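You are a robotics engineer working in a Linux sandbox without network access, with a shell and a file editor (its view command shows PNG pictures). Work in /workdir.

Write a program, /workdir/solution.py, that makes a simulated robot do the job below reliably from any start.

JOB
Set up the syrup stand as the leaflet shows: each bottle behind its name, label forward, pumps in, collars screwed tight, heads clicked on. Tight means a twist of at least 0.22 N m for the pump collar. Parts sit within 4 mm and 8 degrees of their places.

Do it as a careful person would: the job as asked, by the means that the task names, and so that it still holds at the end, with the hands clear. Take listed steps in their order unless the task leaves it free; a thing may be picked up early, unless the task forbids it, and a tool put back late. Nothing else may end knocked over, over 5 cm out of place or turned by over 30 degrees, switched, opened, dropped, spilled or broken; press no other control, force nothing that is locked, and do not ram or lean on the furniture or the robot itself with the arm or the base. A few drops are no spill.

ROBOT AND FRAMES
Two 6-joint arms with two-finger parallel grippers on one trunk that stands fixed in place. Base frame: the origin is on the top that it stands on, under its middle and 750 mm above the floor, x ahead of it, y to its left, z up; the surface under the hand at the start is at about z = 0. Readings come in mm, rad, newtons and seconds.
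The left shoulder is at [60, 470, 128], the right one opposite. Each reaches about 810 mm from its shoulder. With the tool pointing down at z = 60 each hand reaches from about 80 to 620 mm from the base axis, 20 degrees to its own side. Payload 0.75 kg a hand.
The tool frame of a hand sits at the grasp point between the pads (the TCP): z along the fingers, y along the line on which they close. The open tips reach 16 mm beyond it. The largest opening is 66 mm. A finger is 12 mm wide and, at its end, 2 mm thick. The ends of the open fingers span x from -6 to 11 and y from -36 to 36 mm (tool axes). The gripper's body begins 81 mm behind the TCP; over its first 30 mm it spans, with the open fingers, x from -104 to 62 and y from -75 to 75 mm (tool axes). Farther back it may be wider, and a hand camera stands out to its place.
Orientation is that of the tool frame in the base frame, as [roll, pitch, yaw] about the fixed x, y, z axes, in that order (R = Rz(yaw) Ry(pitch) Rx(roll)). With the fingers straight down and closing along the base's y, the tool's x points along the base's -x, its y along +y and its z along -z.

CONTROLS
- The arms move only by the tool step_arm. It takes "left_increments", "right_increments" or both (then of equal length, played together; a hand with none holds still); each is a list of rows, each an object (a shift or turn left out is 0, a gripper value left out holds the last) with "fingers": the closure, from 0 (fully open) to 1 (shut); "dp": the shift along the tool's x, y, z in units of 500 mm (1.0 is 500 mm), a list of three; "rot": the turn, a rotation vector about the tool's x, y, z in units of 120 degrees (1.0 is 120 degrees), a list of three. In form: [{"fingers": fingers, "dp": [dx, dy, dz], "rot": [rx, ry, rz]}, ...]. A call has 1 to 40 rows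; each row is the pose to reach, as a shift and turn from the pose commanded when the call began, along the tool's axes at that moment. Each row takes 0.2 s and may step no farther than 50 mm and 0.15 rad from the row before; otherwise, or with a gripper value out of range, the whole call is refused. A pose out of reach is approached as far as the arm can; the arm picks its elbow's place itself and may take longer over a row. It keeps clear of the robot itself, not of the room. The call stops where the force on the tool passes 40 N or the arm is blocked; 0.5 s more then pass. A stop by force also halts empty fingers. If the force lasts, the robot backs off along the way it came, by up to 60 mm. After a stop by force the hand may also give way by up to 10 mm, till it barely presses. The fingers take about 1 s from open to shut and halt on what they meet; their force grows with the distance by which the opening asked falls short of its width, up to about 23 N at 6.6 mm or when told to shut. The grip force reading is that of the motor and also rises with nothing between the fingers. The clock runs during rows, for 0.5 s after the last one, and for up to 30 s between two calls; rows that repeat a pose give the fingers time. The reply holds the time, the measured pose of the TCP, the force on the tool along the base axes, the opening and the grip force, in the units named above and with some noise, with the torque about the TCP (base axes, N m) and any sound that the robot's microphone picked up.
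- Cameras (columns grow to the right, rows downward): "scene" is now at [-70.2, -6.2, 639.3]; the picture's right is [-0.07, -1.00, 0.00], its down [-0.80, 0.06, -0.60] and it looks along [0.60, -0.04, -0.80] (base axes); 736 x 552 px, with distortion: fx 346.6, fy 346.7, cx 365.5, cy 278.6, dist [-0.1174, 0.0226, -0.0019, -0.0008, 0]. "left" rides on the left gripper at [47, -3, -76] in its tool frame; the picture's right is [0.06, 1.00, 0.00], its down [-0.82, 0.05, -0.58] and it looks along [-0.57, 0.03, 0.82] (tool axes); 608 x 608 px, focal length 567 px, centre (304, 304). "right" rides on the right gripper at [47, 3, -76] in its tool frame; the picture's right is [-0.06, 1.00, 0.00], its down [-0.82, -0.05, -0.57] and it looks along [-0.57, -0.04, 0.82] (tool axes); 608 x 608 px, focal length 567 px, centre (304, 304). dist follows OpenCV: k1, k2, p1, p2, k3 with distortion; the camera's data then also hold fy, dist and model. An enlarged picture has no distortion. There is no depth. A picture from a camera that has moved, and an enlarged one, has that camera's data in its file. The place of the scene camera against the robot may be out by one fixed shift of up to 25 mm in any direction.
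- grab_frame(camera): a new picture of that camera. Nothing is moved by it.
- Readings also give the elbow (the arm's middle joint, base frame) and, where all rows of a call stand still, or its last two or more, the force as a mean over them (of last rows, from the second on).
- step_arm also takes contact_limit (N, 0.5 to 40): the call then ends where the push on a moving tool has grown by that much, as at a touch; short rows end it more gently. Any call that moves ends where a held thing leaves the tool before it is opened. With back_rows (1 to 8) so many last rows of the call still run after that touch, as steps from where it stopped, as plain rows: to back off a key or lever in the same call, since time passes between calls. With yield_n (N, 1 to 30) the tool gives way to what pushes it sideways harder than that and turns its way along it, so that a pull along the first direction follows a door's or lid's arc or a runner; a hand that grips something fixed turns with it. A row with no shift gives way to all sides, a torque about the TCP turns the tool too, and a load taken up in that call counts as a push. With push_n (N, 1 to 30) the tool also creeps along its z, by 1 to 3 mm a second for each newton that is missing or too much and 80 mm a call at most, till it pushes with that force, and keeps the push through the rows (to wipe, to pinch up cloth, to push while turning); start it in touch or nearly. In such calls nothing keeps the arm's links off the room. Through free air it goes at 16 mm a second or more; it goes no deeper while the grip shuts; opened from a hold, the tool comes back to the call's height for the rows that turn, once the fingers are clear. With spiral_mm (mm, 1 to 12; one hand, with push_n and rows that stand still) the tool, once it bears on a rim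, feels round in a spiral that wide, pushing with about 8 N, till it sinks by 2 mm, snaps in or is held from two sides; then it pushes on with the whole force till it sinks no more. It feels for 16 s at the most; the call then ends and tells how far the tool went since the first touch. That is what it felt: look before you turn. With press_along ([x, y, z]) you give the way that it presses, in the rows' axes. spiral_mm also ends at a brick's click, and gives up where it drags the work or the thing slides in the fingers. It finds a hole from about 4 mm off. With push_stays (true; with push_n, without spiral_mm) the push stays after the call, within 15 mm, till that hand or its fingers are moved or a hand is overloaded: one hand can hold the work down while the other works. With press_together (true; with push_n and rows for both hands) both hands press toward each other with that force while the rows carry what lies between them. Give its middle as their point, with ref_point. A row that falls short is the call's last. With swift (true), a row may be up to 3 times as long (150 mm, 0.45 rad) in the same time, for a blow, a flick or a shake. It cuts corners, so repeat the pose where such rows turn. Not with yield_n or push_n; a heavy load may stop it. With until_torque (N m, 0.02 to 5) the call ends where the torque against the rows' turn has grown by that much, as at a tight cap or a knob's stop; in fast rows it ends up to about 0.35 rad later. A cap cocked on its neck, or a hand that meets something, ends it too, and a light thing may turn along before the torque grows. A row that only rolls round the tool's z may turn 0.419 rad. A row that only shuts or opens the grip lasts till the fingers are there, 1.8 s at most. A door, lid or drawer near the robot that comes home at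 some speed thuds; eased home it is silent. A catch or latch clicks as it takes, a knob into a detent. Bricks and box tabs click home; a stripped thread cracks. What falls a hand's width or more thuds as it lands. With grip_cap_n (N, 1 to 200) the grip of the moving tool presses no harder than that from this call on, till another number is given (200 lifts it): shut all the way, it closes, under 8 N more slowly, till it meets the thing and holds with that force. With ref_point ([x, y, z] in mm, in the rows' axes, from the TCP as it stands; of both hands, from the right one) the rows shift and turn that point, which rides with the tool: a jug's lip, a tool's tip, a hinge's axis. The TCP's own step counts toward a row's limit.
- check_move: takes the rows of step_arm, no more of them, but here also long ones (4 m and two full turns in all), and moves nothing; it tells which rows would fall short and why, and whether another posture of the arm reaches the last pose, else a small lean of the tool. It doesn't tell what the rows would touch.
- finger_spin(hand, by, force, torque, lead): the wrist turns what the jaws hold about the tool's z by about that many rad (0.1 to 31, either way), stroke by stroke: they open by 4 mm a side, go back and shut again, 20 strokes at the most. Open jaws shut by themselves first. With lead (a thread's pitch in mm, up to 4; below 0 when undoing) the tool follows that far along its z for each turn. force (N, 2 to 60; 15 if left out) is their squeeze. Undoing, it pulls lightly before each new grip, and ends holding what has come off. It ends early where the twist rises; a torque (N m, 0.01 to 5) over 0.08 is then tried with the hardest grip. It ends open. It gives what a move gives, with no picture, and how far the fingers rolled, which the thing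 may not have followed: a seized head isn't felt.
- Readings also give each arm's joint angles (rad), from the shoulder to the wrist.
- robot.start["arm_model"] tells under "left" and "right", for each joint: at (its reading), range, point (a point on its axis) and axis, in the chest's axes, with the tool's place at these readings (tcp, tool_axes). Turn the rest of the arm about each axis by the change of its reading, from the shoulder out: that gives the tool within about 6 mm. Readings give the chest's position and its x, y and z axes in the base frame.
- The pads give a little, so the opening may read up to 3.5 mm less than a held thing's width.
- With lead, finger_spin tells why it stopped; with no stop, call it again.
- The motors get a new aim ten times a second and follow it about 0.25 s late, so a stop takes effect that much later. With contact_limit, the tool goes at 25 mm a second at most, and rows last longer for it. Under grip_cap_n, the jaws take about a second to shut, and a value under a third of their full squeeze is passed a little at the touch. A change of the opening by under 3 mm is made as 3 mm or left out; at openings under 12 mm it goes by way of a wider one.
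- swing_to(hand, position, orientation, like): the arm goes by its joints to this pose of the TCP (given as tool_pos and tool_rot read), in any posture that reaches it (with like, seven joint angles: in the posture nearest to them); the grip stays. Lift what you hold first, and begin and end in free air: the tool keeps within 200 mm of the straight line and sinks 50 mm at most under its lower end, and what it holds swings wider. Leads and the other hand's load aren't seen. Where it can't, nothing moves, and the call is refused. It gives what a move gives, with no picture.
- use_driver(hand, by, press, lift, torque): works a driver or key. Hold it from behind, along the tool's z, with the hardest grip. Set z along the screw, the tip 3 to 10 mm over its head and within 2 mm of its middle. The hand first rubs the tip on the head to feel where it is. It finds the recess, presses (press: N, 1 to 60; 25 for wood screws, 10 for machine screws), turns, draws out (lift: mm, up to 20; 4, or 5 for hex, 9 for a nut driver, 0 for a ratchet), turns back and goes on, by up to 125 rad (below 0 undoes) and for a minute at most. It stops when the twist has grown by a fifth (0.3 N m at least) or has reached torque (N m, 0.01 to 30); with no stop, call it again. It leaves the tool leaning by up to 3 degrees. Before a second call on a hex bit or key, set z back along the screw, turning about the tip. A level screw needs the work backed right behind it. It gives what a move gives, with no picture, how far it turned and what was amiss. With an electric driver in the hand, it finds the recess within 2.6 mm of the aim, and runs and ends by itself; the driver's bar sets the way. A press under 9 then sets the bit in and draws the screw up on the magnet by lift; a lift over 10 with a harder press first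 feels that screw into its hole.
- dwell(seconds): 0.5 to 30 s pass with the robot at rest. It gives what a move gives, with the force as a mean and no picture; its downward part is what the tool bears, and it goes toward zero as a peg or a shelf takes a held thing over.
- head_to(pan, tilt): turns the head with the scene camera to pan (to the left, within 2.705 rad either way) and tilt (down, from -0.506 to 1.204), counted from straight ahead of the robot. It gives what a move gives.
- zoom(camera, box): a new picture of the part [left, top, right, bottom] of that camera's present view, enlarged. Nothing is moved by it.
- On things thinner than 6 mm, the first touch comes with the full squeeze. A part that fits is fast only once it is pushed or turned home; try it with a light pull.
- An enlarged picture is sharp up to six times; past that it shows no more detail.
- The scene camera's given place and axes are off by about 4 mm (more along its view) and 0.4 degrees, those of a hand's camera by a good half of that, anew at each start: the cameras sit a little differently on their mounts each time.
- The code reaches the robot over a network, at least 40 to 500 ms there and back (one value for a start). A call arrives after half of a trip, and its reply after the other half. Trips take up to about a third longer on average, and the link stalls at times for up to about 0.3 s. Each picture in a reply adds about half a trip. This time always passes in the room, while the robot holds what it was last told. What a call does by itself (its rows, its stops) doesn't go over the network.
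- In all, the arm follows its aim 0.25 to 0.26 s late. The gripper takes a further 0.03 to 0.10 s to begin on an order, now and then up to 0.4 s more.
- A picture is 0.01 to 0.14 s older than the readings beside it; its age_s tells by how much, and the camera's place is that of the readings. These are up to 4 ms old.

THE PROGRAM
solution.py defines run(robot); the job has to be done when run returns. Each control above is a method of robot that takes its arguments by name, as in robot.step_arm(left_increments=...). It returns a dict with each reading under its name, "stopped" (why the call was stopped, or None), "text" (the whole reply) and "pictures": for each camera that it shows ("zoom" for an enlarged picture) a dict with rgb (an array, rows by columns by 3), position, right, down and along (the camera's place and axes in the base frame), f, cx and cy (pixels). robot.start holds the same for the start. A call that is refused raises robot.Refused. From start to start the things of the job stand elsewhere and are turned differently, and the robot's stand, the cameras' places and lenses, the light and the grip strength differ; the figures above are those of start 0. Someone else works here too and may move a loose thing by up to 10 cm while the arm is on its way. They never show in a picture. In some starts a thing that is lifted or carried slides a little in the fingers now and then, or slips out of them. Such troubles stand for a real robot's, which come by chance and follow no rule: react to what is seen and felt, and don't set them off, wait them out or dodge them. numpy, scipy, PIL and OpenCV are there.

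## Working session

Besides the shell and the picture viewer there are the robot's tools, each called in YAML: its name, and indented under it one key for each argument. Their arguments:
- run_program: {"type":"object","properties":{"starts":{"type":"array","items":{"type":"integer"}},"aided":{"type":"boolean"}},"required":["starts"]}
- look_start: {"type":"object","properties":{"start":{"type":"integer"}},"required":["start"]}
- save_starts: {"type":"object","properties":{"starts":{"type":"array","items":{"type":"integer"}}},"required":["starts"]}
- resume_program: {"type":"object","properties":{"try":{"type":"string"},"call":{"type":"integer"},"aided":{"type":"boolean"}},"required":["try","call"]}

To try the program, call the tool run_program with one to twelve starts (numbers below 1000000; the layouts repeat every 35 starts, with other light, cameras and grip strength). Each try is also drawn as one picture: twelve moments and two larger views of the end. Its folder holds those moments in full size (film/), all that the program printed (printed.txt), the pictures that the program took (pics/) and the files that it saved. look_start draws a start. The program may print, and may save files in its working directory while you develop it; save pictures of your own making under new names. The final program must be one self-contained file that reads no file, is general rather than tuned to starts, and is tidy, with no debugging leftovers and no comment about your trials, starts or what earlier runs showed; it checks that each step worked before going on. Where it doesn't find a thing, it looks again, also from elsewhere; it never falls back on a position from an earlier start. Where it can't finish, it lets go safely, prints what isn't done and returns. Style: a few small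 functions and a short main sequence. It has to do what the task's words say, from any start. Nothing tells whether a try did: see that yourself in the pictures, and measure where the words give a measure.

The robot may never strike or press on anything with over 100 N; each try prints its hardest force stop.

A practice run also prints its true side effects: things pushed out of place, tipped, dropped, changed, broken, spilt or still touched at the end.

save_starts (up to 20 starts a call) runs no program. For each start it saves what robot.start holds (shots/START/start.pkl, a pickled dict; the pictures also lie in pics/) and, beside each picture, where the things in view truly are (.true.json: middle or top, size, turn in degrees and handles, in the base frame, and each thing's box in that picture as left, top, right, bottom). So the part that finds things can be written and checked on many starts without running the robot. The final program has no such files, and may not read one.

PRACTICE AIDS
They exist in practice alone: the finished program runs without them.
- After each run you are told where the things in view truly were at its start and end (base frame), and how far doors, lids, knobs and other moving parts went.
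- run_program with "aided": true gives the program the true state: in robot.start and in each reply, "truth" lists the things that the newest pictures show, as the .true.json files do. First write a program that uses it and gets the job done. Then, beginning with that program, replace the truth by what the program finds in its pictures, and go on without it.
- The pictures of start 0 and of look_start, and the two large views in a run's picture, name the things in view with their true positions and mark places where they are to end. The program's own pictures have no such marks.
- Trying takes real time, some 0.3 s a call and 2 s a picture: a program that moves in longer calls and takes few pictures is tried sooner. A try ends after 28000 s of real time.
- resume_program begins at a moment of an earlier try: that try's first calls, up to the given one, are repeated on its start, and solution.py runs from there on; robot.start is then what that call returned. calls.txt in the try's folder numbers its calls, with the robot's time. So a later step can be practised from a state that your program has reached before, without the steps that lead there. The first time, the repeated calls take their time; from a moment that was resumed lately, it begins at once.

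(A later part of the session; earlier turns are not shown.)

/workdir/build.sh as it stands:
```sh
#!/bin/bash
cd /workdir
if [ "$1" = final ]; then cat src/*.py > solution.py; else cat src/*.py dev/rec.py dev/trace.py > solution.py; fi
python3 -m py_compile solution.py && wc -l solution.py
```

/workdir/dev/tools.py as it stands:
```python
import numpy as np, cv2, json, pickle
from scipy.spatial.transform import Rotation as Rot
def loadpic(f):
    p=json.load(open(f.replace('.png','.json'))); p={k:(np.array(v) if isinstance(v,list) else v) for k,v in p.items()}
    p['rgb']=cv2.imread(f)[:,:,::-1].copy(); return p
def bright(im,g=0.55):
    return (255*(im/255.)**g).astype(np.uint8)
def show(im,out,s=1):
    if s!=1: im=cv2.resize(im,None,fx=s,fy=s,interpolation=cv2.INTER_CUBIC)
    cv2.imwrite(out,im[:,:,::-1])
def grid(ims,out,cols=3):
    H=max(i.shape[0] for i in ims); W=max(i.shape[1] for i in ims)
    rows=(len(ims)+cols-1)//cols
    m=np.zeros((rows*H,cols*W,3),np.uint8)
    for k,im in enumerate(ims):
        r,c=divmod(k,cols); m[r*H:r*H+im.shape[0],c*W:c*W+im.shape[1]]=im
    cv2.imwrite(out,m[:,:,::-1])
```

```bash
cd /workdir; cat src/f_job.py; cat dev/rec.py dev/trace.py dev/plan_test.py dev/data.py
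```

```text
# ---------------------------------------------------------------- handling

def sight(cell, arm, thing, sigmas):
    """Correct a thing's pose by a look from the hand; forget a loose one that is not there."""
    pose, support = cell.locate(arm.look(), thing, sigmas)
    if support < 0.45:
        if thing.kind is not PUMP and thing in cell.loose(thing.kind):
            cell.things.remove(thing)
        raise Trouble(f"a {thing.kind.name} is not where it should be")
    thing.pose = pose


def gauge(cell, arm):
    """Check that the hand still holds its part and measure how; gives the picture."""
    if abs(arm.opening - arm.load.kind.width) > 4:
        raise Trouble(f"a {arm.load.kind.name} has slipped from the fingers")
    view = arm.look()
    pose, support = cell.locate(view, arm.load, (1.5, 1.5, 1.5, 1, 1.5, 2))
    if support > 0.45:
        arm.load.pose, arm.held = pose, inv(arm.tool(view.q)) @ pose
    return view


def close_in(cell, arm, thing, grasp):
    """From just above, bring the open fingers round a thing."""
    sight(cell, arm, thing, (4, 4, 2, FIXED, FIXED, 4))
    T = thing.pose @ grasp
    if arm.follow(arm.line([arm.tool(), T @ upright(z=-28), T], 8), contact_limit=12)["stopped"]:
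        raise Trouble(f"the fingers met something on their way to a {thing.kind.name}")
    sight(cell, arm, thing, (1.5, 1.5, 1, FIXED, FIXED, 2))
    arm.settle(thing.pose @ grasp, 1.3, 3)


def pick(cell, thing, goal):
    """Lift a part with the hand and grasp that suit its goal; gives the arm."""
    cost, arm, grasp = cell.plan(thing, thing.pose, goal)
    if cost > BLOCKED:
        raise Trouble(f"a {thing.kind.name} is out of reach")
    arm.grip(thing.kind.width + GAP, grip_cap_n=200)
    cell.travel(arm, thing.pose @ grasp @ upright(z=-HOVER))
    close_in(cell, arm, thing, grasp)
    held = inv(arm.tool()) @ thing.pose
    arm.grip(0)
    if abs(arm.opening - thing.kind.width) > 4:
        raise Trouble(f"the fingers missed a {thing.kind.name}")
    arm.load, arm.origin = thing, thing.pose
    arm.held = upright(y=-apply(held, [0, 0, thing.kind.grip])[1]) @ held
    arm.move(raised(arm.tool(), thing.kind.stages[0]), 15)
    gauge(cell, arm)
    return arm


def lower(arm, T, slack):
    """Go down softly to T, or till the part rests; tells whether that is within `slack` of T."""
    for _ in range(2):
        arm.move(raised(T, -3), 5, contact_limit=8)
        if arm.tool()[2, 3] - T[2, 3] < slack:
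            return True
    return False


def press(arm, T):
    """Push a head down on its stem till it snaps."""
    return "snap" in arm.move(raised(T, -25), 2, contact_limit=27)["text"]


def place(cell, arm, goal, base=None):
    """Put the held part at `goal` and let go; `base` is the thing that it goes into or onto."""
    kind = arm.load.kind
    if len(kind.yaws) == 1:
        turns = np.array([upright(yaw=yaw) for yaw in YAWS])
        cost = cell.site_cost(arm, kind, goal, turns @ inv(arm.held))
        goal = goal @ turns[np.argmin(cost + 0.03 * np.abs(wrap(YAWS + yaw_of(goal) - yaw_of(arm.load.pose))))]
    over = lambda height: raised(aim, height) @ inv(arm.held)
    for _ in range(3):
        aim = goal
        cell.travel(arm, upright(*(over(0)[:2, :2] @ PEEK.get(kind, (0, 0)))) @ over(kind.stages[0]))
        view = gauge(cell, arm)
        if base:
            pose, support = cell.locate(view, base, (1.5, 1.5, 1, FIXED, FIXED, 0.3))
            aim = pose @ inv(base.pose) @ goal if support > 0.45 else goal
        for height in kind.stages[1:]:
            arm.move(over(height), 10, contact_limit=10)
            if arm.tool()[2, 3] - over(height)[2, 3] < 5:
                arm.settle(over(height), 0.9, 4)
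        if lower(arm, over(0), 9 if kind is HEAD else 5) and (kind is not HEAD or not base or press(arm, over(0))):
            return release(arm, aim)
        arm.move(raised(arm.tool(), over(kind.stages[0])[2, 3] - arm.tool()[2, 3]), 10)
    raise Trouble(f"a {kind.name} does not go home")


PEEK = {COLLAR: (-8, 14), HEAD: (-8, 14)}  # a step aside, from where the camera sees past the held part


def release(arm, pose):
    arm.load.pose, opening, arm.load = pose, arm.load.kind.width + GAP, None
    arm.grip(opening)
    arm.move(arm.tool() @ upright(z=-HOVER), 15)


def put_on(cell, thing, slot):
    """Bring a part to its place in a slot, passing it to the other hand on the way if that serves better."""
    goal = cell.seat(slot, thing.kind.seat)
    direct = cell.plan(thing, thing.pose, goal)[0]
    if direct > 60 and thing.kind is not PUMP:
        cost, site = cell.halfway(thing, goal)
        if cost + 50 < direct:
            place(cell, pick(cell, thing, site), site)
    arm = pick(cell, thing, goal)
    place(cell, arm, goal, slot.parts[-1] if slot.parts else cell.stand)
    sight(cell, arm, thing, (1.5, 1.5, 2.5, 1, 1, 3))
    if abs(thing.pose[2, 3] - goal[2, 3]) > 4 or apart(thing.pose, goal) > 5:
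        raise Trouble(f"a {thing.kind.name} does not sit right")
    slot.parts.append(thing)


def recover(cell):
    """Put back what a hand still holds, and draw the hands clear."""
    for arm in cell.arms:
        if arm.load and abs(arm.opening - arm.load.kind.width) > 4:
            cell.things.remove(arm.load)
            arm.load = None
        if arm.load:
            place(cell, arm, arm.origin)
        elif arm.tool()[2, 3] < CRUISE:
            arm.grip(max(arm.opening + 12, 40) if arm.opening < 36 else arm.opening, grip_cap_n=200)
            arm.move(at_least(arm.tool(), CRUISE), 15)


# ---------------------------------------------------------------- the steps of the leaflet

def turn_to_label(cell, bottle):
    """Look at a bottle's faces till it is clear which has the label; its x then points that way."""
    cell.read_faces(cell.zoom(apply(bottle.pose, box(-45, 45, -45, 45, 0, 140))), bottle)
    for yaw in sorted(range(0, 360, 90), key=lambda yaw: -abs(wrap(yaw_of(bottle.pose) + yaw))):
        if max(bottle.faces.values(), default=0) < LIKE_LABEL and len(bottle.faces) < 3 and yaw not in bottle.faces:
            view = cell.observe(apply(bottle.pose, [0, 0, 70]), yaw_of(bottle.pose) + yaw + 180, 15)
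            pose, support = cell.locate(view, bottle, (4, 4, 2, FIXED, FIXED, 3))
            if support > 0.5:
                bottle.pose = pose
                cell.read_faces(view, bottle)
    yaw = max(range(0, 360, 90), key=lambda yaw: bottle.faces.get(yaw, LIKE_LABEL))
    bottle.pose = bottle.pose @ upright(yaw=yaw)
    bottle.faces = {(face - yaw) % 360: score for face, score in bottle.faces.items()}


LIKE_LABEL = 0.68


def set_bottle(cell, slot):
    bottles, slots = cell.seek(BOTTLE), [s for s in cell.slots if not s.parts]
    pairs = linear_sum_assignment([[abs(wrap(s.hue - b.hue)) for b in bottles] for s in slots])
    bottle = {slots[i]: bottles[j] for i, j in zip(*pairs)}.get(slot)
    if not bottle:
        raise Trouble("a bottle is not to be found")
    turn_to_label(cell, bottle)
    put_on(cell, bottle, slot)
    cell.survey()
    view, bottle.faces = cell.zoom(apply(bottle.pose, box(-45, 45, -45, 45, 0, 140))), {}
    bottle.pose = cell.locate(view, bottle, (1.5, 1.5, 1, FIXED, FIXED, 2))[0]
    cell.read_faces(view, bottle)
    if bottle.faces.get(0, 1) < LIKE_LABEL:
        slot.parts.remove(bottle)
        raise Trouble("a label does not face forward")


def easiest(cell, kind, slot):
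    return min(cell.seek(kind), key=lambda t: cell.plan(t, t.pose, cell.seat(slot, kind.seat))[0])


def set_pump(cell, slot):
    put_on(cell, easiest(cell, PUMP, slot), slot)


def set_collar(cell, slot):
    put_on(cell, easiest(cell, COLLAR, slot), slot)


def tighten(arm):
    """Turn on in small steps with the full grip; tells whether the twist rose well over what is asked."""
    arm.roll(0.06)
    friction = arm.twist
    arm.grip(0, grip_cap_n=200)
    for _ in range(16):
        arm.roll(0.05)
        if arm.twist - friction > 0.33:
            return True
    return False


def screw(cell, slot):
    """Run a collar down stroke by stroke with a light grip, then tighten it."""
    collar, snug = slot.parts[2], False
    straight = lambda yaw: hand_pose([0, 0, COLLAR.grip + 8], yaw)
    arm = max(cell.arms, key=lambda arm: arm.room(upright(*collar.pose[:3, 3]) @ straight(arm.bearing(collar.pose))))
    arm.grip(COLLAR.width + 18)
    cell.travel(arm, upright(*collar.pose[:3, 3]) @ straight(arm.bearing(collar.pose)) @ upright(z=-HOVER))
    collar.pose = upright(*collar.pose[:3, 3])
    close_in(cell, arm, collar, straight(arm.bearing(collar.pose)))
    for _ in range(9):
        arm.roll((-1 if snug else -2.7) - arm.q[5])
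        sight(cell, arm, collar, (1.5, 1.5, 2.5, FIXED, FIXED, FIXED))
        arm.settle(collar.pose @ straight(yaw_of(arm.tool() @ DOWN)), 1.2, 3)
        if snug and tighten(arm):
            break
        arm.grip(0, grip_cap_n=10)
        snug = bool(arm.roll(2.7 - arm.q[5], push_n=3, until_torque=0.1)["stopped"])
        arm.grip(COLLAR.width + 18)
    else:
        raise Trouble("a collar does not get tight")
    arm.grip(COLLAR.width + 18)
    arm.move(raised(arm.tool(), HOVER), 15)
    sight(cell, arm, collar, (1.5, 1.5, 2.5, 1, 1, FIXED))
    if collar.pose[2, 3] - cell.seat(slot, TIGHT_SEAT)[2, 3] > 3.5:
        raise Trouble("a collar is stuck before it is down")


def set_head(cell, slot):
    put_on(cell, easiest(cell, HEAD, slot), slot)


STEPS = {"bottle in": set_bottle, "pump in": set_pump, "collar on": set_collar, "collar tight": screw,
         "head on": set_head}


def attempt(cell, step, slot):
    """Do one step; after a mishap, clear up, look round and try again."""
    for tries_left in range(4, -1, -1):
        try:
            return step(cell, slot)
        except Trouble as trouble:
            print(f"Note: {trouble}.")
            if not tries_left:
                raise
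            recover(cell)
            cell.survey()


def run(robot):
    cell = Cell(robot)
    try:
        cell.park()
        cell.find_furniture()
        cell.find_parts()
        for arm in cell.arms:
            cell.calibrate(arm)
        cell.survey()
        for step in STEPS.values():
            for slot in cell.slots if step is set_bottle else cell.slots[::-1]:
                attempt(cell, step, slot)
                slot.done += 1
    except Trouble as trouble:
        print(f"Stopped: {trouble}. Not done:", [list(STEPS)[slot.done:] for slot in cell.slots])
        recover(cell)
    cell.park()


import pickle, time
np.set_printoptions(suppress=True, linewidth=200, precision=2)
LOG = open('log.txt', 'w', buffering=1)
def log(*a):
    print(*[np.round(x, 2) if isinstance(x, (float, np.floating)) else x for x in a], file=LOG)
class Rec:
    """dev: records all calls"""
    def __init__(s, robot):
        s.robot, s.start, s.Refused = robot, robot.start, robot.Refused
        s.last = None; s.n = 0; s.clock = 0; s.truth = robot.start.get('truth')
    def __getattr__(s, name):
        def call(**kw):
            s.n += 1
            r = getattr(s.robot, name)(**kw)
            s.last = r; s.clock = r.get('clock', s.clock)
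            if r.get('truth'): s.truth = r['truth']
            extra = [l for l in r['text'].split('\n') if l and not l.startswith(('left_', 'right_', 'chest', 'head pan', 'clock', 'left joints', 'right joints', 'stops so far', 'taken', 'truth')) and 'of its own' not in l]
            if extra and name != 'check_move': log('      [%d %s t=%.0f]' % (s.n, name, s.clock), ' | '.join(extra)[:110])
            return r
        return call
def overlay(v, items, s=1.5, im=None):
    if im is None: im = cv2.resize((255*(v.rgb/255.)**.6).astype(np.uint8), None, fx=s, fy=s, interpolation=cv2.INTER_CUBIC)
    for n, (shape, M) in enumerate(items):
        Q = apply(M, shape.points[shape.outline(inv(M)[:3, 3])])
        for a, b in v.pixels(Q[v.shows(Q)]):
            cv2.circle(im, (int(round(((a+.5)*s-.5)*16)), int(round(((b+.5)*s-.5)*16))), 10, [(255,255,0),(0,255,255),(255,0,255)][n % 3], -1, cv2.LINE_AA, 4)
    return im


import traceback
_ROBOT=[None]; _N=[0]; SAVE=True
def _p(T): return '(%.1f %.1f %.1f yaw %.0f lean %.1f)'%(*T[:3,3],yaw_of(T),lean_of(T))
def _t(T): return '(%.1f %.1f %.1f yaw %.0f tilt %.0f)'%(*T[:3,3],yaw_of(T@DOWN),lean_of(T@DOWN))
def _at(): return '#%d t%.0f'%(_ROBOT[0].n,_ROBOT[0].clock)
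def _wrap(owner,name,after=None,before=None):
    f=owner[name] if isinstance(owner,dict) else getattr(owner,name)
    def g(*a,**k):
        st=before(*a,**k) if before else None
        r=f(*a,**k)
        if after: after(r,st,*a,**k)
        return r
    if isinstance(owner,dict): owner[name]=g
    else: setattr(owner,name,g)
def _loc(r,st,cell,view,thing,sig,**k):
    D=inv(thing.pose)@r[0]; tag=''
    if hasattr(view,'q'):
        _N[0]+=1; tag='o%03d_%s'%(_N[0],thing.kind.name)
        if SAVE: cv2.imwrite(tag+'.jpg',overlay(view,[(thing.kind.shape,inv(view.pose)@r[0])],1)[:,:,::-1],[1,80])
    log('   ',_at(),'locate',tag or 'scene '+thing.kind.name,_p(r[0]),'moved',(r[0]-thing.pose)[:3,3].round(1),np.degrees(rotvec(D)).round(1),'sup %.2f'%r[1])
_wrap(Eyes,'locate',_loc)
_wrap(Eyes,'find',lambda r,st,c,kind,*a:log(_at(),'FOUND',kind.name,[(_p(t.pose),round(t.quality,2),round(t.hue)) for t in r]))
_wrap(Eyes,'read_faces',lambda r,st,c,v,b:log('   faces',{k:round(float(x),2) for k,x in b.faces.items()}))
_wrap(Eyes,'find_furniture',lambda r,st,c:log('slots',[round(s.hue) for s in c.slots],'stand',_p(c.stand.pose),'sunk',c.sunk))
_wrap(Cell,'travel',lambda r,st,c,arm,T:log('  ',_at(),'travel',arm.name,_t(T)))
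_wrap(Cell,'halfway',lambda r,st,c,t,g:log('   halfway',r[0],r[1] is not None and _p(r[1])))
_wrap(Cell,'calibrate',lambda r,st,c,arm:log('CAL',arm.name,arm.error))
_G=globals()
_wrap(_G,'fit',lambda r,st,shape,view,f,x0,*a,**k:len(x0)==18 and log('    cal sup %.2f'%r[2],r[0][:6],r[0][12:15]))
_wrap(_G,'pick',lambda arm,st,c,t,g:log('  ',_at(),'PICKED',t.kind.name,arm.name,'open',arm.opening,'grip pt',apply(arm.held,[0,0,t.kind.grip]).round(1)),lambda c,t,g:log('  ',_at(),'PICK',t.kind.name,_p(t.pose),'cost %.0f'%c.plan(t,t.pose,g)[0]))
_wrap(_G,'lower',lambda r,st,arm,T,s:log('   ',_at(),'lower',r,'off',(arm.tool()-T)[:3,3].round(1),_ROBOT[0].last[arm.name+'_ft_force']))
_wrap(_G,'press',lambda r,st,arm,T:log('   ',_at(),'press',r,'off',(arm.tool()-T)[:3,3].round(1),_ROBOT[0].last[arm.name+'_ft_force']))
_wrap(Arm,'settle',lambda r,st,arm,T,*a:log('    ',_at(),'settle',_ROBOT[0].n-st,(arm.tool()-T)[:3,3].round(1)),lambda *a:_ROBOT[0].n)
_wrap(Arm,'roll',lambda r,st,arm,by,**k:log('    ',_at(),'roll %.2f/%.2f twist %.2f z %.1f'%(arm.q[5]-st,by,arm.twist,arm.tool()[2,3])),lambda arm,*a,**k:arm.q[5])
_wrap(_G,'attempt',None,lambda c,step,slot:log('==',_at(),step.__name__,slot.y))
_wrap(_G,'recover',None,lambda c:log('!! recover',_at(),sys.exc_info()[1]))
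import sys
_run=run
def run(robot):
    _ROBOT[0]=Rec(robot)
    try: _run(_ROBOT[0])
    except Exception as e:
        log(traceback.format_exc()); print('CRASH',repr(e)[:200])
    log('END',_at())
import sys,glob
exec(open('dev/data.py').read().replace("('a_geom','b_shapes','c_fit')","('a_geom','b_shapes','c_fit','d_arm','e_cell','f_job')"))
class Mock:
    def __init__(s,n): s.start=pickle.load(open(f'shots/{n}/start.pkl','rb'))
def make(n):
    c=Cell(Mock(n)); tr=truth(n)
    c.stand=Thing(STAND,upright(*tr['stand'][0])); c.things=[c.stand,Thing(RACK,upright(*tr['rack'][0])),Thing(LEAFLET,upright(548,tr['stand'][0][1]))]
    for k in (BOTTLE,PUMP,COLLAR,HEAD): c.things+=[Thing(k,upright(*q)) for q in tr[k.name]]
    c.slots=[Slot(y,0) for y in (-85,0,85)]; return c
def go(c,arm,T):
    try: path=c.route(arm,T); cost=c.cost(arm,path,arm.opening,loaded=bool(arm.load)).sum(); r='%.0f/%d'%(cost,len(path))
    except Trouble: r='NOWAY'
    arm.q=arm.joints(T); return r
def move(c,t,goal):
    cost,arm,G=c.plan(t,t.pose,goal); k=t.kind; arm.opening=k.width+GAP
    a=go(c,arm,t.pose@G@upright(z=-HOVER)); arm.q=arm.joints(raised(t.pose@G,k.stages[0])); arm.load,arm.held,arm.opening=t,inv(G),k.width
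    if len(k.yaws)==1:
        turns=np.array([upright(yaw=y) for y in YAWS]); goal=goal@turns[np.argmin(c.site_cost(arm,k,goal,turns@G))]
    b=go(c,arm,raised(goal,k.stages[0])@G); t.pose=goal; arm.load=None; arm.q=arm.joints(goal@G@upright(z=-HOVER))
    return '%s%.0f t%.0f %s %s'%(arm.name[0].upper(),cost,lean_of(G@DOWN),a,b)
for n in map(int,sys.argv[1:]):
    c=make(n); t0=time.time(); print('layout',n,'stand',c.stand.pose[1,3])
    for k in (BOTTLE,PUMP,COLLAR,HEAD):
        out=[]
        for i,slot in (list(enumerate(c.slots)) if k is BOTTLE else list(enumerate(c.slots))[::-1]):
            t=c.loose(k)[-1] if k is BOTTLE else easiest(c,k,slot); goal=c.seat(slot,k.seat); s=''
            d=c.plan(t,t.pose,goal)[0]
            if d>60 and k is not PUMP:
                cost,site=c.halfway(t,goal); s='[%.0f>%.0f] '%(d,cost)
                if cost+50<d: s+=move(c,t,site)+' @%.0f,%.0f '%tuple(site[:2,3])
            out.append(s+move(c,t,goal)); slot.parts.append(t)
        print('  ',k.name,' | '.join(out),'%.0fs'%(time.time()-t0))
import json,glob,pickle,sys,time
sys.path.insert(0,'dev')
from tools import *
for f in ('a_geom','b_shapes','c_fit'): exec(open(f'src/{f}.py').read())
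exec(open('dev/rec.py').read().replace("open('log.txt', 'w', buffering=1)","sys.stdout"))
def pose_of(t):
    n=t['name']; c=np.array(t['centre'],float); yaw=wrap(t['yaw']-90)
    if 'head' in n: c[:2]-=16.5*np.array([np.cos(np.radians(yaw)),np.sin(np.radians(yaw))])
    return c[0],c[1],(124 if n=='dip pump' else 0),yaw
def truth(s):
    out={}
    for t in json.load(open(f'shots/{s%35}/pics/000_scene.true.json'))['things']+json.load(open(f'shots/{s%35}/pics/000_right.true.json'))['things']+json.load(open(f'shots/{s%35}/pics/000_left.true.json'))['things']:
        k={'dip pump':'pump','pump collar':'collar','pump head':'head'}.get(t['name'],'bottle' if t['name'].endswith(' syrup') else None)
        if k and pose_of(t) not in out.setdefault(k,[]): out[k].append(pose_of(t))
    y=np.mean([p[1] for p in out['pump']]); out['rack']=[(383,y,0,0)]; out['stand']=[(263,y+230,0,0)]
    return out
STARTS=(4,5,7,9,10,12,15,20,23,25,28,30)
def views(s):
    d=pickle.load(open(f'runs/019_start{s}/out.pkl','rb')); return {k:View(d[k]) for k in ('all','L','R')}
def peaks(rows,gap,n):
    out=[]
    while len(rows) and len(out)<n:
        b=rows[rows[:,0].argmax()]; out.append(b); rows=rows[norm(rows[:,1:3]-b[1:3],axis=1)>gap]
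    return out
def spots(x0,x1,y0,y1,step): return np.mgrid[x0:x1:step,y0:y1:step,0:1].reshape(3,-1).T.astype(float)
```

View /workdir/start0/pics/000_scene.png

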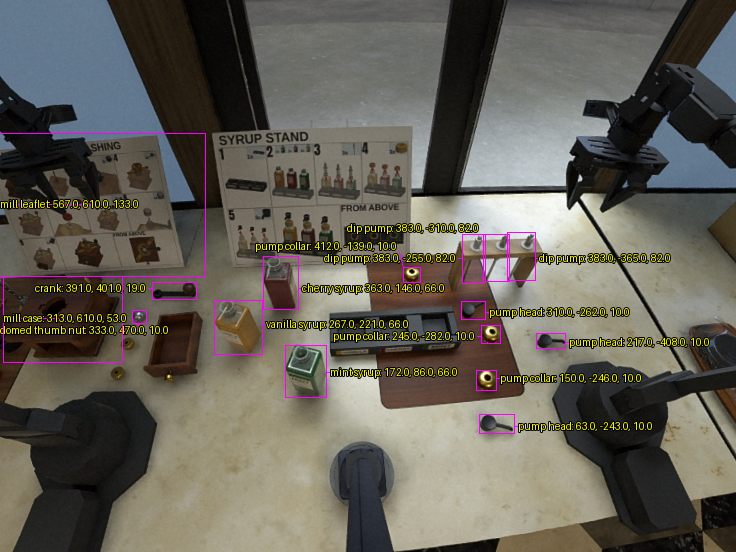

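```bash
cd /workdir; cat tmp/p2.py; ls runs; ls shots | head -50; python3 -c "
import json
for t in json.load(open('shots/0/pics/000_scene.true.json'))['things']: print({k:v for k,v in t.items() if k!='box'})
"
```

```text
exec(open('dev/plan_test.py').read().split('for n in map')[0])
def gaps(c,arm,t,G,opening):
    T=(t.pose@G).reshape(-1,4,4); balls=hand_balls(opening); g=[]
    for P in (T,T@upright(z=-20),T@upright(z=-45),at_least(T@upright(z=-45),120),at_least(T@upright(z=-45),170)):
        X=apply(P,balls[:,:3]); d=np.min([(s.distance(apply(inv(M),X))-balls[:,3]).min(1) for s,M in c.others(t)],0)
        d=np.minimum(d,(X[...,2]-balls[:,3])[:,20:].min(1))
        g.append(np.where(arm.room(P)>0.02,d,-99))
    return np.min(g,0)
def fam(kind,lim,tilts):
    yaws=np.arange(0,360,7.5); yaws=yaws[np.abs((yaws+90)%180-90)<=lim]
    return np.array([[hand_pose([0,0,kind.grip],y,t)@upright(z=-8) for y in yaws] for t in tilts])
for n in range(35):
    c=make(n); arm=c.arms[1]
    before=list(c.things)
    after=[t for t in c.things if t.kind not in (BOTTLE,PUMP)]+[Thing(k,c.seat(s,k.seat)) for s in c.slots for k in (BOTTLE,PUMP)]
    for k in (COLLAR,HEAD):
        for t in c.loose(k):
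            r=[]
            for things in (after,before):
                c.things=[x for x in things if not(k is HEAD and x.kind is COLLAR and things is after)]
                r+=[gaps(c,arm,t,fam(k,30 if k is HEAD else 90,[0,15,-15,30,-30]),k.width+24).max(),gaps(c,arm,t,fam(k,45 if k is HEAD else 90,[0,10,-10,20,-20,30,-30,45,-45]),k.width+14).max()]
            if r[0]<10: print(n,k.name,np.round(t.pose[:2,3]-[0,c.stand.pose[1,3]]),round(yaw_of(t.pose)),np.round(r))
            c.things=before
002_start1
004_start0
005_start0
006_start0
007_start0
007_start1
007_start2
008_start0
009_start0
010_start0
010_start36
011_start0
011_start37
012_start0
013_start18
013_start3
014_start37
015_start37
016_start37
017_start37
018_start37
019_start10
019_start12
019_start15
019_start20
019_start23
019_start25
019_start28
019_start30
019_start4
019_start5
019_start7
019_start9
0
1
10
11
12
13
14
15
16
17
18
19
2
20
21
22
23
24
25
26
27
28
29
3
30
31
32
33
34
4
5
6
7
8
9
{'name': 'vanilla syrup', 'centre': [267.0, 221.0, 66.0], 'size': [50.0, 50.0, 132.0], 'yaw': -110.0, 'tilt': 0, 'foot_top_z': [0.0, 132.0]}
{'name': 'dip pump', 'centre': [383.0, -255.0, 82.0], 'size': [26.0, 26.0, 152.0], 'yaw': -90.0, 'tilt': 0, 'foot_top_z': [6.0, 158.0]}
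{'name': 'cherry syrup', 'centre': [363.0, 146.0, 66.0], 'size': [50.0, 50.0, 132.0], 'yaw': -3.0, 'tilt': 0, 'foot_top_z': [0.0, 132.0]}
{'name': 'dip pump', 'centre': [383.0, -310.0, 82.0], 'size': [26.0, 26.0, 152.0], 'yaw': -90.0, 'tilt': 0, 'foot_top_z': [6.0, 158.0]}
{'name': 'mint syrup', 'centre': [172.0, 86.0, 66.0], 'size': [50.0, 50.0, 132.0], 'yaw': -109.0, 'tilt': 0, 'foot_top_z': [0.0, 132.0]}
{'name': 'dip pump', 'centre': [383.0, -365.0, 82.0], 'size': [26.0, 26.0, 152.0], 'yaw': -90.0, 'tilt': 0, 'foot_top_z': [6.0, 158.0]}
{'name': 'pump collar', 'centre': [150.0, -246.0, 10.0], 'size': [34.0, 34.0, 19.0], 'yaw': -127.0, 'tilt': 0, 'foot_top_z': [0.0, 19.0]}
{'name': 'pump head', 'centre': [63.0, -243.0, 10.0], 'size': [26.0, 59.0, 20.0], 'yaw': -19.0, 'tilt': 0, 'foot_top_z': [0.0, 20.0]}
{'name': 'pump collar', 'centre': [245.0, -282.0, 10.0], 'size': [34.0, 34.0, 19.0], 'yaw': -80.0, 'tilt': 0, 'foot_top_z': [0.0, 19.0]}
{'name': 'pump head', 'centre': [310.0, -262.0, 10.0], 'size': [26.0, 59.0, 20.0], 'yaw': 27.0, 'tilt': 0, 'foot_top_z': [0.0, 20.0]}
{'name': 'pump collar', 'centre': [412.0, -139.0, 10.0], 'size': [34.0, 34.0, 19.0], 'yaw': -57.0, 'tilt': 0, 'foot_top_z': [0.0, 19.0]}
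{'name': 'pump head', 'centre': [217.0, -408.0, 10.0], 'size': [26.0, 59.0, 20.0], 'yaw': -7.0, 'tilt': 0, 'foot_top_z': [0.0, 20.0]}
{'name': 'crank', 'centre': [391.0, 401.0, 19.0], 'size': [108.0, 26.0, 38.0], 'yaw': -93.0, 'tilt': 0, 'foot_top_z': [0.0, 38.0]}
{'name': 'domed thumb nut', 'centre': [333.0, 470.0, 10.0], 'size': [25.0, 25.0, 20.0], 'yaw': -90.0, 'tilt': 0, 'foot_top_z': [0.0, 20.0]}
{'name': 'mill case', 'centre': [313.0, 610.0, 53.0], 'size': [148.0, 148.0, 105.0], 'yaw': -90.0, 'tilt': 0, 'foot_top_z': [0.0, 105.0]}
{'name': 'mill leaflet', 'centre': [567.0, 610.0, 133.0], 'size': [420.0, 193.0, 265.0], 'yaw': -90.0, 'tilt': 0, 'foot_top_z': [0.0, 265.0]}
```

```bash
cd /workdir; ./build.sh; timeout 500 python3 dev/plan_test.py 1 3 4 5
```

```text
1095 solution.py
layout 1 stand -80.0
   bottle R15 t15 37/23 0/14 | L24 t30 7/28 0/10 | L1 t0 0/36 0/21 1s
   pump R33 t15 0/38 12/26 | R22 t0 0/41 45/45 | R16 t0 0/46 4/24 2s
   collar R12 t15 0/54 0/45 | R0 t0 0/42 0/16 | R15 t0 9/18 0/41 4s
   head R12 t15 0/38 0/26 | R2 t0 0/24 0/32 | R38 t15 12/33 9/62 4s
layout 3 stand -30.0
   bottle L24 t30 0/20 0/13 | L12 t15 0/21 0/10 | L0 t0 0/32 0/39 1s
   pump R43 t30 0/20 3/24 | R30 t15 0/30 3/21 | R17 t0 0/35 13/40 2s
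   collar R17 t15 0/32 11/28 | R0 t0 0/42 0/17 | [60>64] R60 t45 30/38 23/33 7s
   head R24 t30 0/20 0/31 | R0 t0 1/34 0/56 | R12 t15 0/22 1/39 8s
layout 4 stand -80.0
   bottle R24 t30 48/23 4/14 | L24 t30 8/35 0/11 | L1 t0 0/34 0/38 1s
   pump R33 t15 0/32 11/26 | R22 t0 0/41 45/45 | R16 t0 0/46 2/13 3s
   collar R12 t15 0/64 0/46 | R5 t0 4/35 0/15 | R52 t45 1/26 5/14 4s
   head R12 t15 0/47 0/26 | R6 t0 1/38 1/63 | R51 t45 6/38 4/29 5s
layout 5 stand -80.0
   bottle R36 t45 49/27 0/15 | L24 t30 7/35 0/11 | L1 t0 0/36 0/43 1s
   pump R33 t15 0/30 11/26 | R22 t0 0/41 41/40 | R16 t0 0/41 6/40 3s
   collar R12 t15 0/34 0/16 | R0 t0 0/63 0/59 | R32 t15 0/58 0/16 4s
   head R17 t15 0/46 0/26 | R0 t0 0/31 0/55 | R2 t0 0/30 0/27 5s
```

run_program:
  starts: [1,3]

```text
start 1: the program ran to its end; ended at 435 s after 175 calls; force stops 0; side effects: none; picture: runs/020_start1/film.png
truly, at the start (base frame, mm): vanilla syrup middle [282.0, 110.0, 66.0], turned 2.0 degrees; dip pump middle [383.0, -255.0, 82.0], turned -90.0 degrees; cherry syrup middle [377.0, 47.0, 66.0], turned -68.0 degrees; dip pump middle [383.0, -310.0, 82.0], turned -90.0 degrees; mint syrup middle [158.0, 91.0, 66.0], turned -122.0 degrees; dip pump middle [383.0, -365.0, 82.0], turned -90.0 degrees; pump collar middle [105.0, -229.0, 10.0], turned -65.0 degrees; pump head middle [152.0, -358.0, 10.0], turned 29.0 degrees; pump collar middle [166.0, -209.0, 10.0], turned -105.0 degrees; pump head middle [214.0, -353.0, 10.0], turned -7.0 degrees; pump collar middle [290.0, -267.0, 10.0], turned 77.0 degrees; pump head middle [300.0, -363.0, 10.0], turned -13.0 degrees; mill case middle [313.0, 610.0, 53.0], turned -90.0 degrees; thumb nut middle [263.0, 470.0, 9.0],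 turned -90.0 degrees; domed thumb nut middle [333.0, 470.0, 10.0], turned -90.0 degrees; thumb nut middle [198.0, 470.0, 9.0], turned -90.0 degrees
truly, at the end (base frame, mm): vanilla syrup middle [282.0, 110.0, 66.0], turned 2.0 degrees; dip pump middle [383.0, -255.0, 82.0], turned -90.0 degrees; cherry syrup middle [377.0, 47.0, 66.0], turned -68.0 degrees; dip pump middle [383.0, -310.0, 82.0], turned -90.0 degrees; mint syrup middle [263.0, -164.0, 76.0], turned 90.0 degrees; dip pump middle [383.0, -365.0, 82.0], turned -90.0 degrees; pump collar middle [105.0, -229.0, 10.0], turned -65.0 degrees; pump head middle [152.0, -358.0, 10.0], turned 29.0 degrees; pump collar middle [166.0, -209.0, 10.0], turned -105.0 degrees; pump head middle [214.0, -353.0, 10.0], turned -7.0 degrees; pump collar middle [290.0, -267.0, 10.0], turned 77.0 degrees; pump head middle [300.0, -363.0, 10.0], turned -13.0 degrees; domed thumb nut middle [333.0, 470.0, 10.0], turned -90.0 degrees; mill case middle [313.0, 610.0, 53.0], turned -90.0 degrees; thumb nut middle [263.0, 470.0, 9.0], turned -90.0 degrees; crank middle [391.0, 401.0, 19.0], turned -93.0 degrees
Note: a label does not face forward.
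Note: a label does not face forward.
Note: a label does not face forward.
Note: a label does not face forward.
Note: a label does not face forward.
Stopped: a label does not face forward. Not done: [['bottle in', 'pump in', 'collar on', 'collar tight', 'head on'], ['bottle in', 'pump in', 'collar on', 'collar tight', 'head on'], ['bottle in', 'pump in', 'collar on', 'collar tight', 'head on']]

start 3: the program ran to its end; ended at 506 s after 228 calls; force stops 0; side effects: none; picture: runs/020_start3/film.png
truly, at the start (base frame, mm): vanilla syrup middle [218.0, 273.0, 66.0], turned 101.0 degrees; dip pump middle [383.0, -205.0, 82.0], turned -90.0 degrees; cherry syrup middle [374.0, 74.0, 66.0], turned -101.0 degrees; dip pump middle [383.0, -260.0, 82.0], turned -90.0 degrees; mint syrup middle [291.0, 154.0, 66.0], turned -67.0 degrees; dip pump middle [383.0, -315.0, 82.0], turned -90.0 degrees; pump collar middle [104.0, -187.0, 10.0], turned -100.0 degrees; pump head middle [149.0, -309.0, 10.0], turned 17.0 degrees; pump collar middle [208.0, -220.0, 10.0], turned -61.0 degrees; pump head middle [234.0, -296.0, 10.0], turned 20.0 degrees; pump collar middle [325.0, -208.0, 10.0], turned 145.0 degrees; pump head middle [307.0, -362.0, 10.0], turned 66.0 degrees; crank middle [391.0, 451.0, 19.0], turned -93.0 degrees; domed thumb nut middle [333.0, 520.0, 10.0], turned -90.0 degrees; thumb nut middle [263.0, 520.0, 9.0], turned -90.0 degrees; grounds drawer middle [248.0, 409.0, 21.0], turned -86.0 degrees
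truly, at the end (base frame, mm): vanilla syrup middle [218.0, 273.0, 66.0], turned 101.0 degrees; dip pump middle [383.0, -205.0, 82.0], turned -90.0 degrees; cherry syrup middle [263.0, -30.0, 76.0], turned -91.0 degrees; dip pump middle [383.0, -260.0, 82.0], turned -90.0 degrees; mint syrup middle [264.0, -116.0, 76.0], turned -90.0 degrees; dip pump middle [383.0, -315.0, 82.0], turned -90.0 degrees; pump collar middle [104.0, -187.0, 10.0], turned -100.0 degrees; pump head middle [149.0, -309.0, 10.0], turned 17.0 degrees; pump collar middle [208.0, -220.0, 10.0], turned -61.0 degrees; pump head middle [234.0, -296.0, 10.0], turned 20.0 degrees; pump collar middle [325.0, -208.0, 10.0], turned 145.0 degrees; pump head middle [307.0, -362.0, 10.0], turned 66.0 degrees; domed thumb nut middle [333.0, 520.0, 10.0], turned -90.0 degrees; thumb nut middle [263.0, 520.0, 9.0], turned -90.0 degrees; crank middle [391.0, 451.0, 19.0], turned -93.0 degrees; mill case middle [313.0, 660.0, 53.0], turned -90.0 degrees
Note: a label does not face forward.
Note: a label does not face forward.
Note: a label does not face forward.
Note: a label does not face forward.
Note: a label does not face forward.
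Stopped: a label does not face forward. Not done: [['pump in', 'collar on', 'collar tight', 'head on'], ['bottle in', 'pump in', 'collar on', 'collar tight', 'head on'], ['bottle in', 'pump in', 'collar on', 'collar tight', 'head on']]
```

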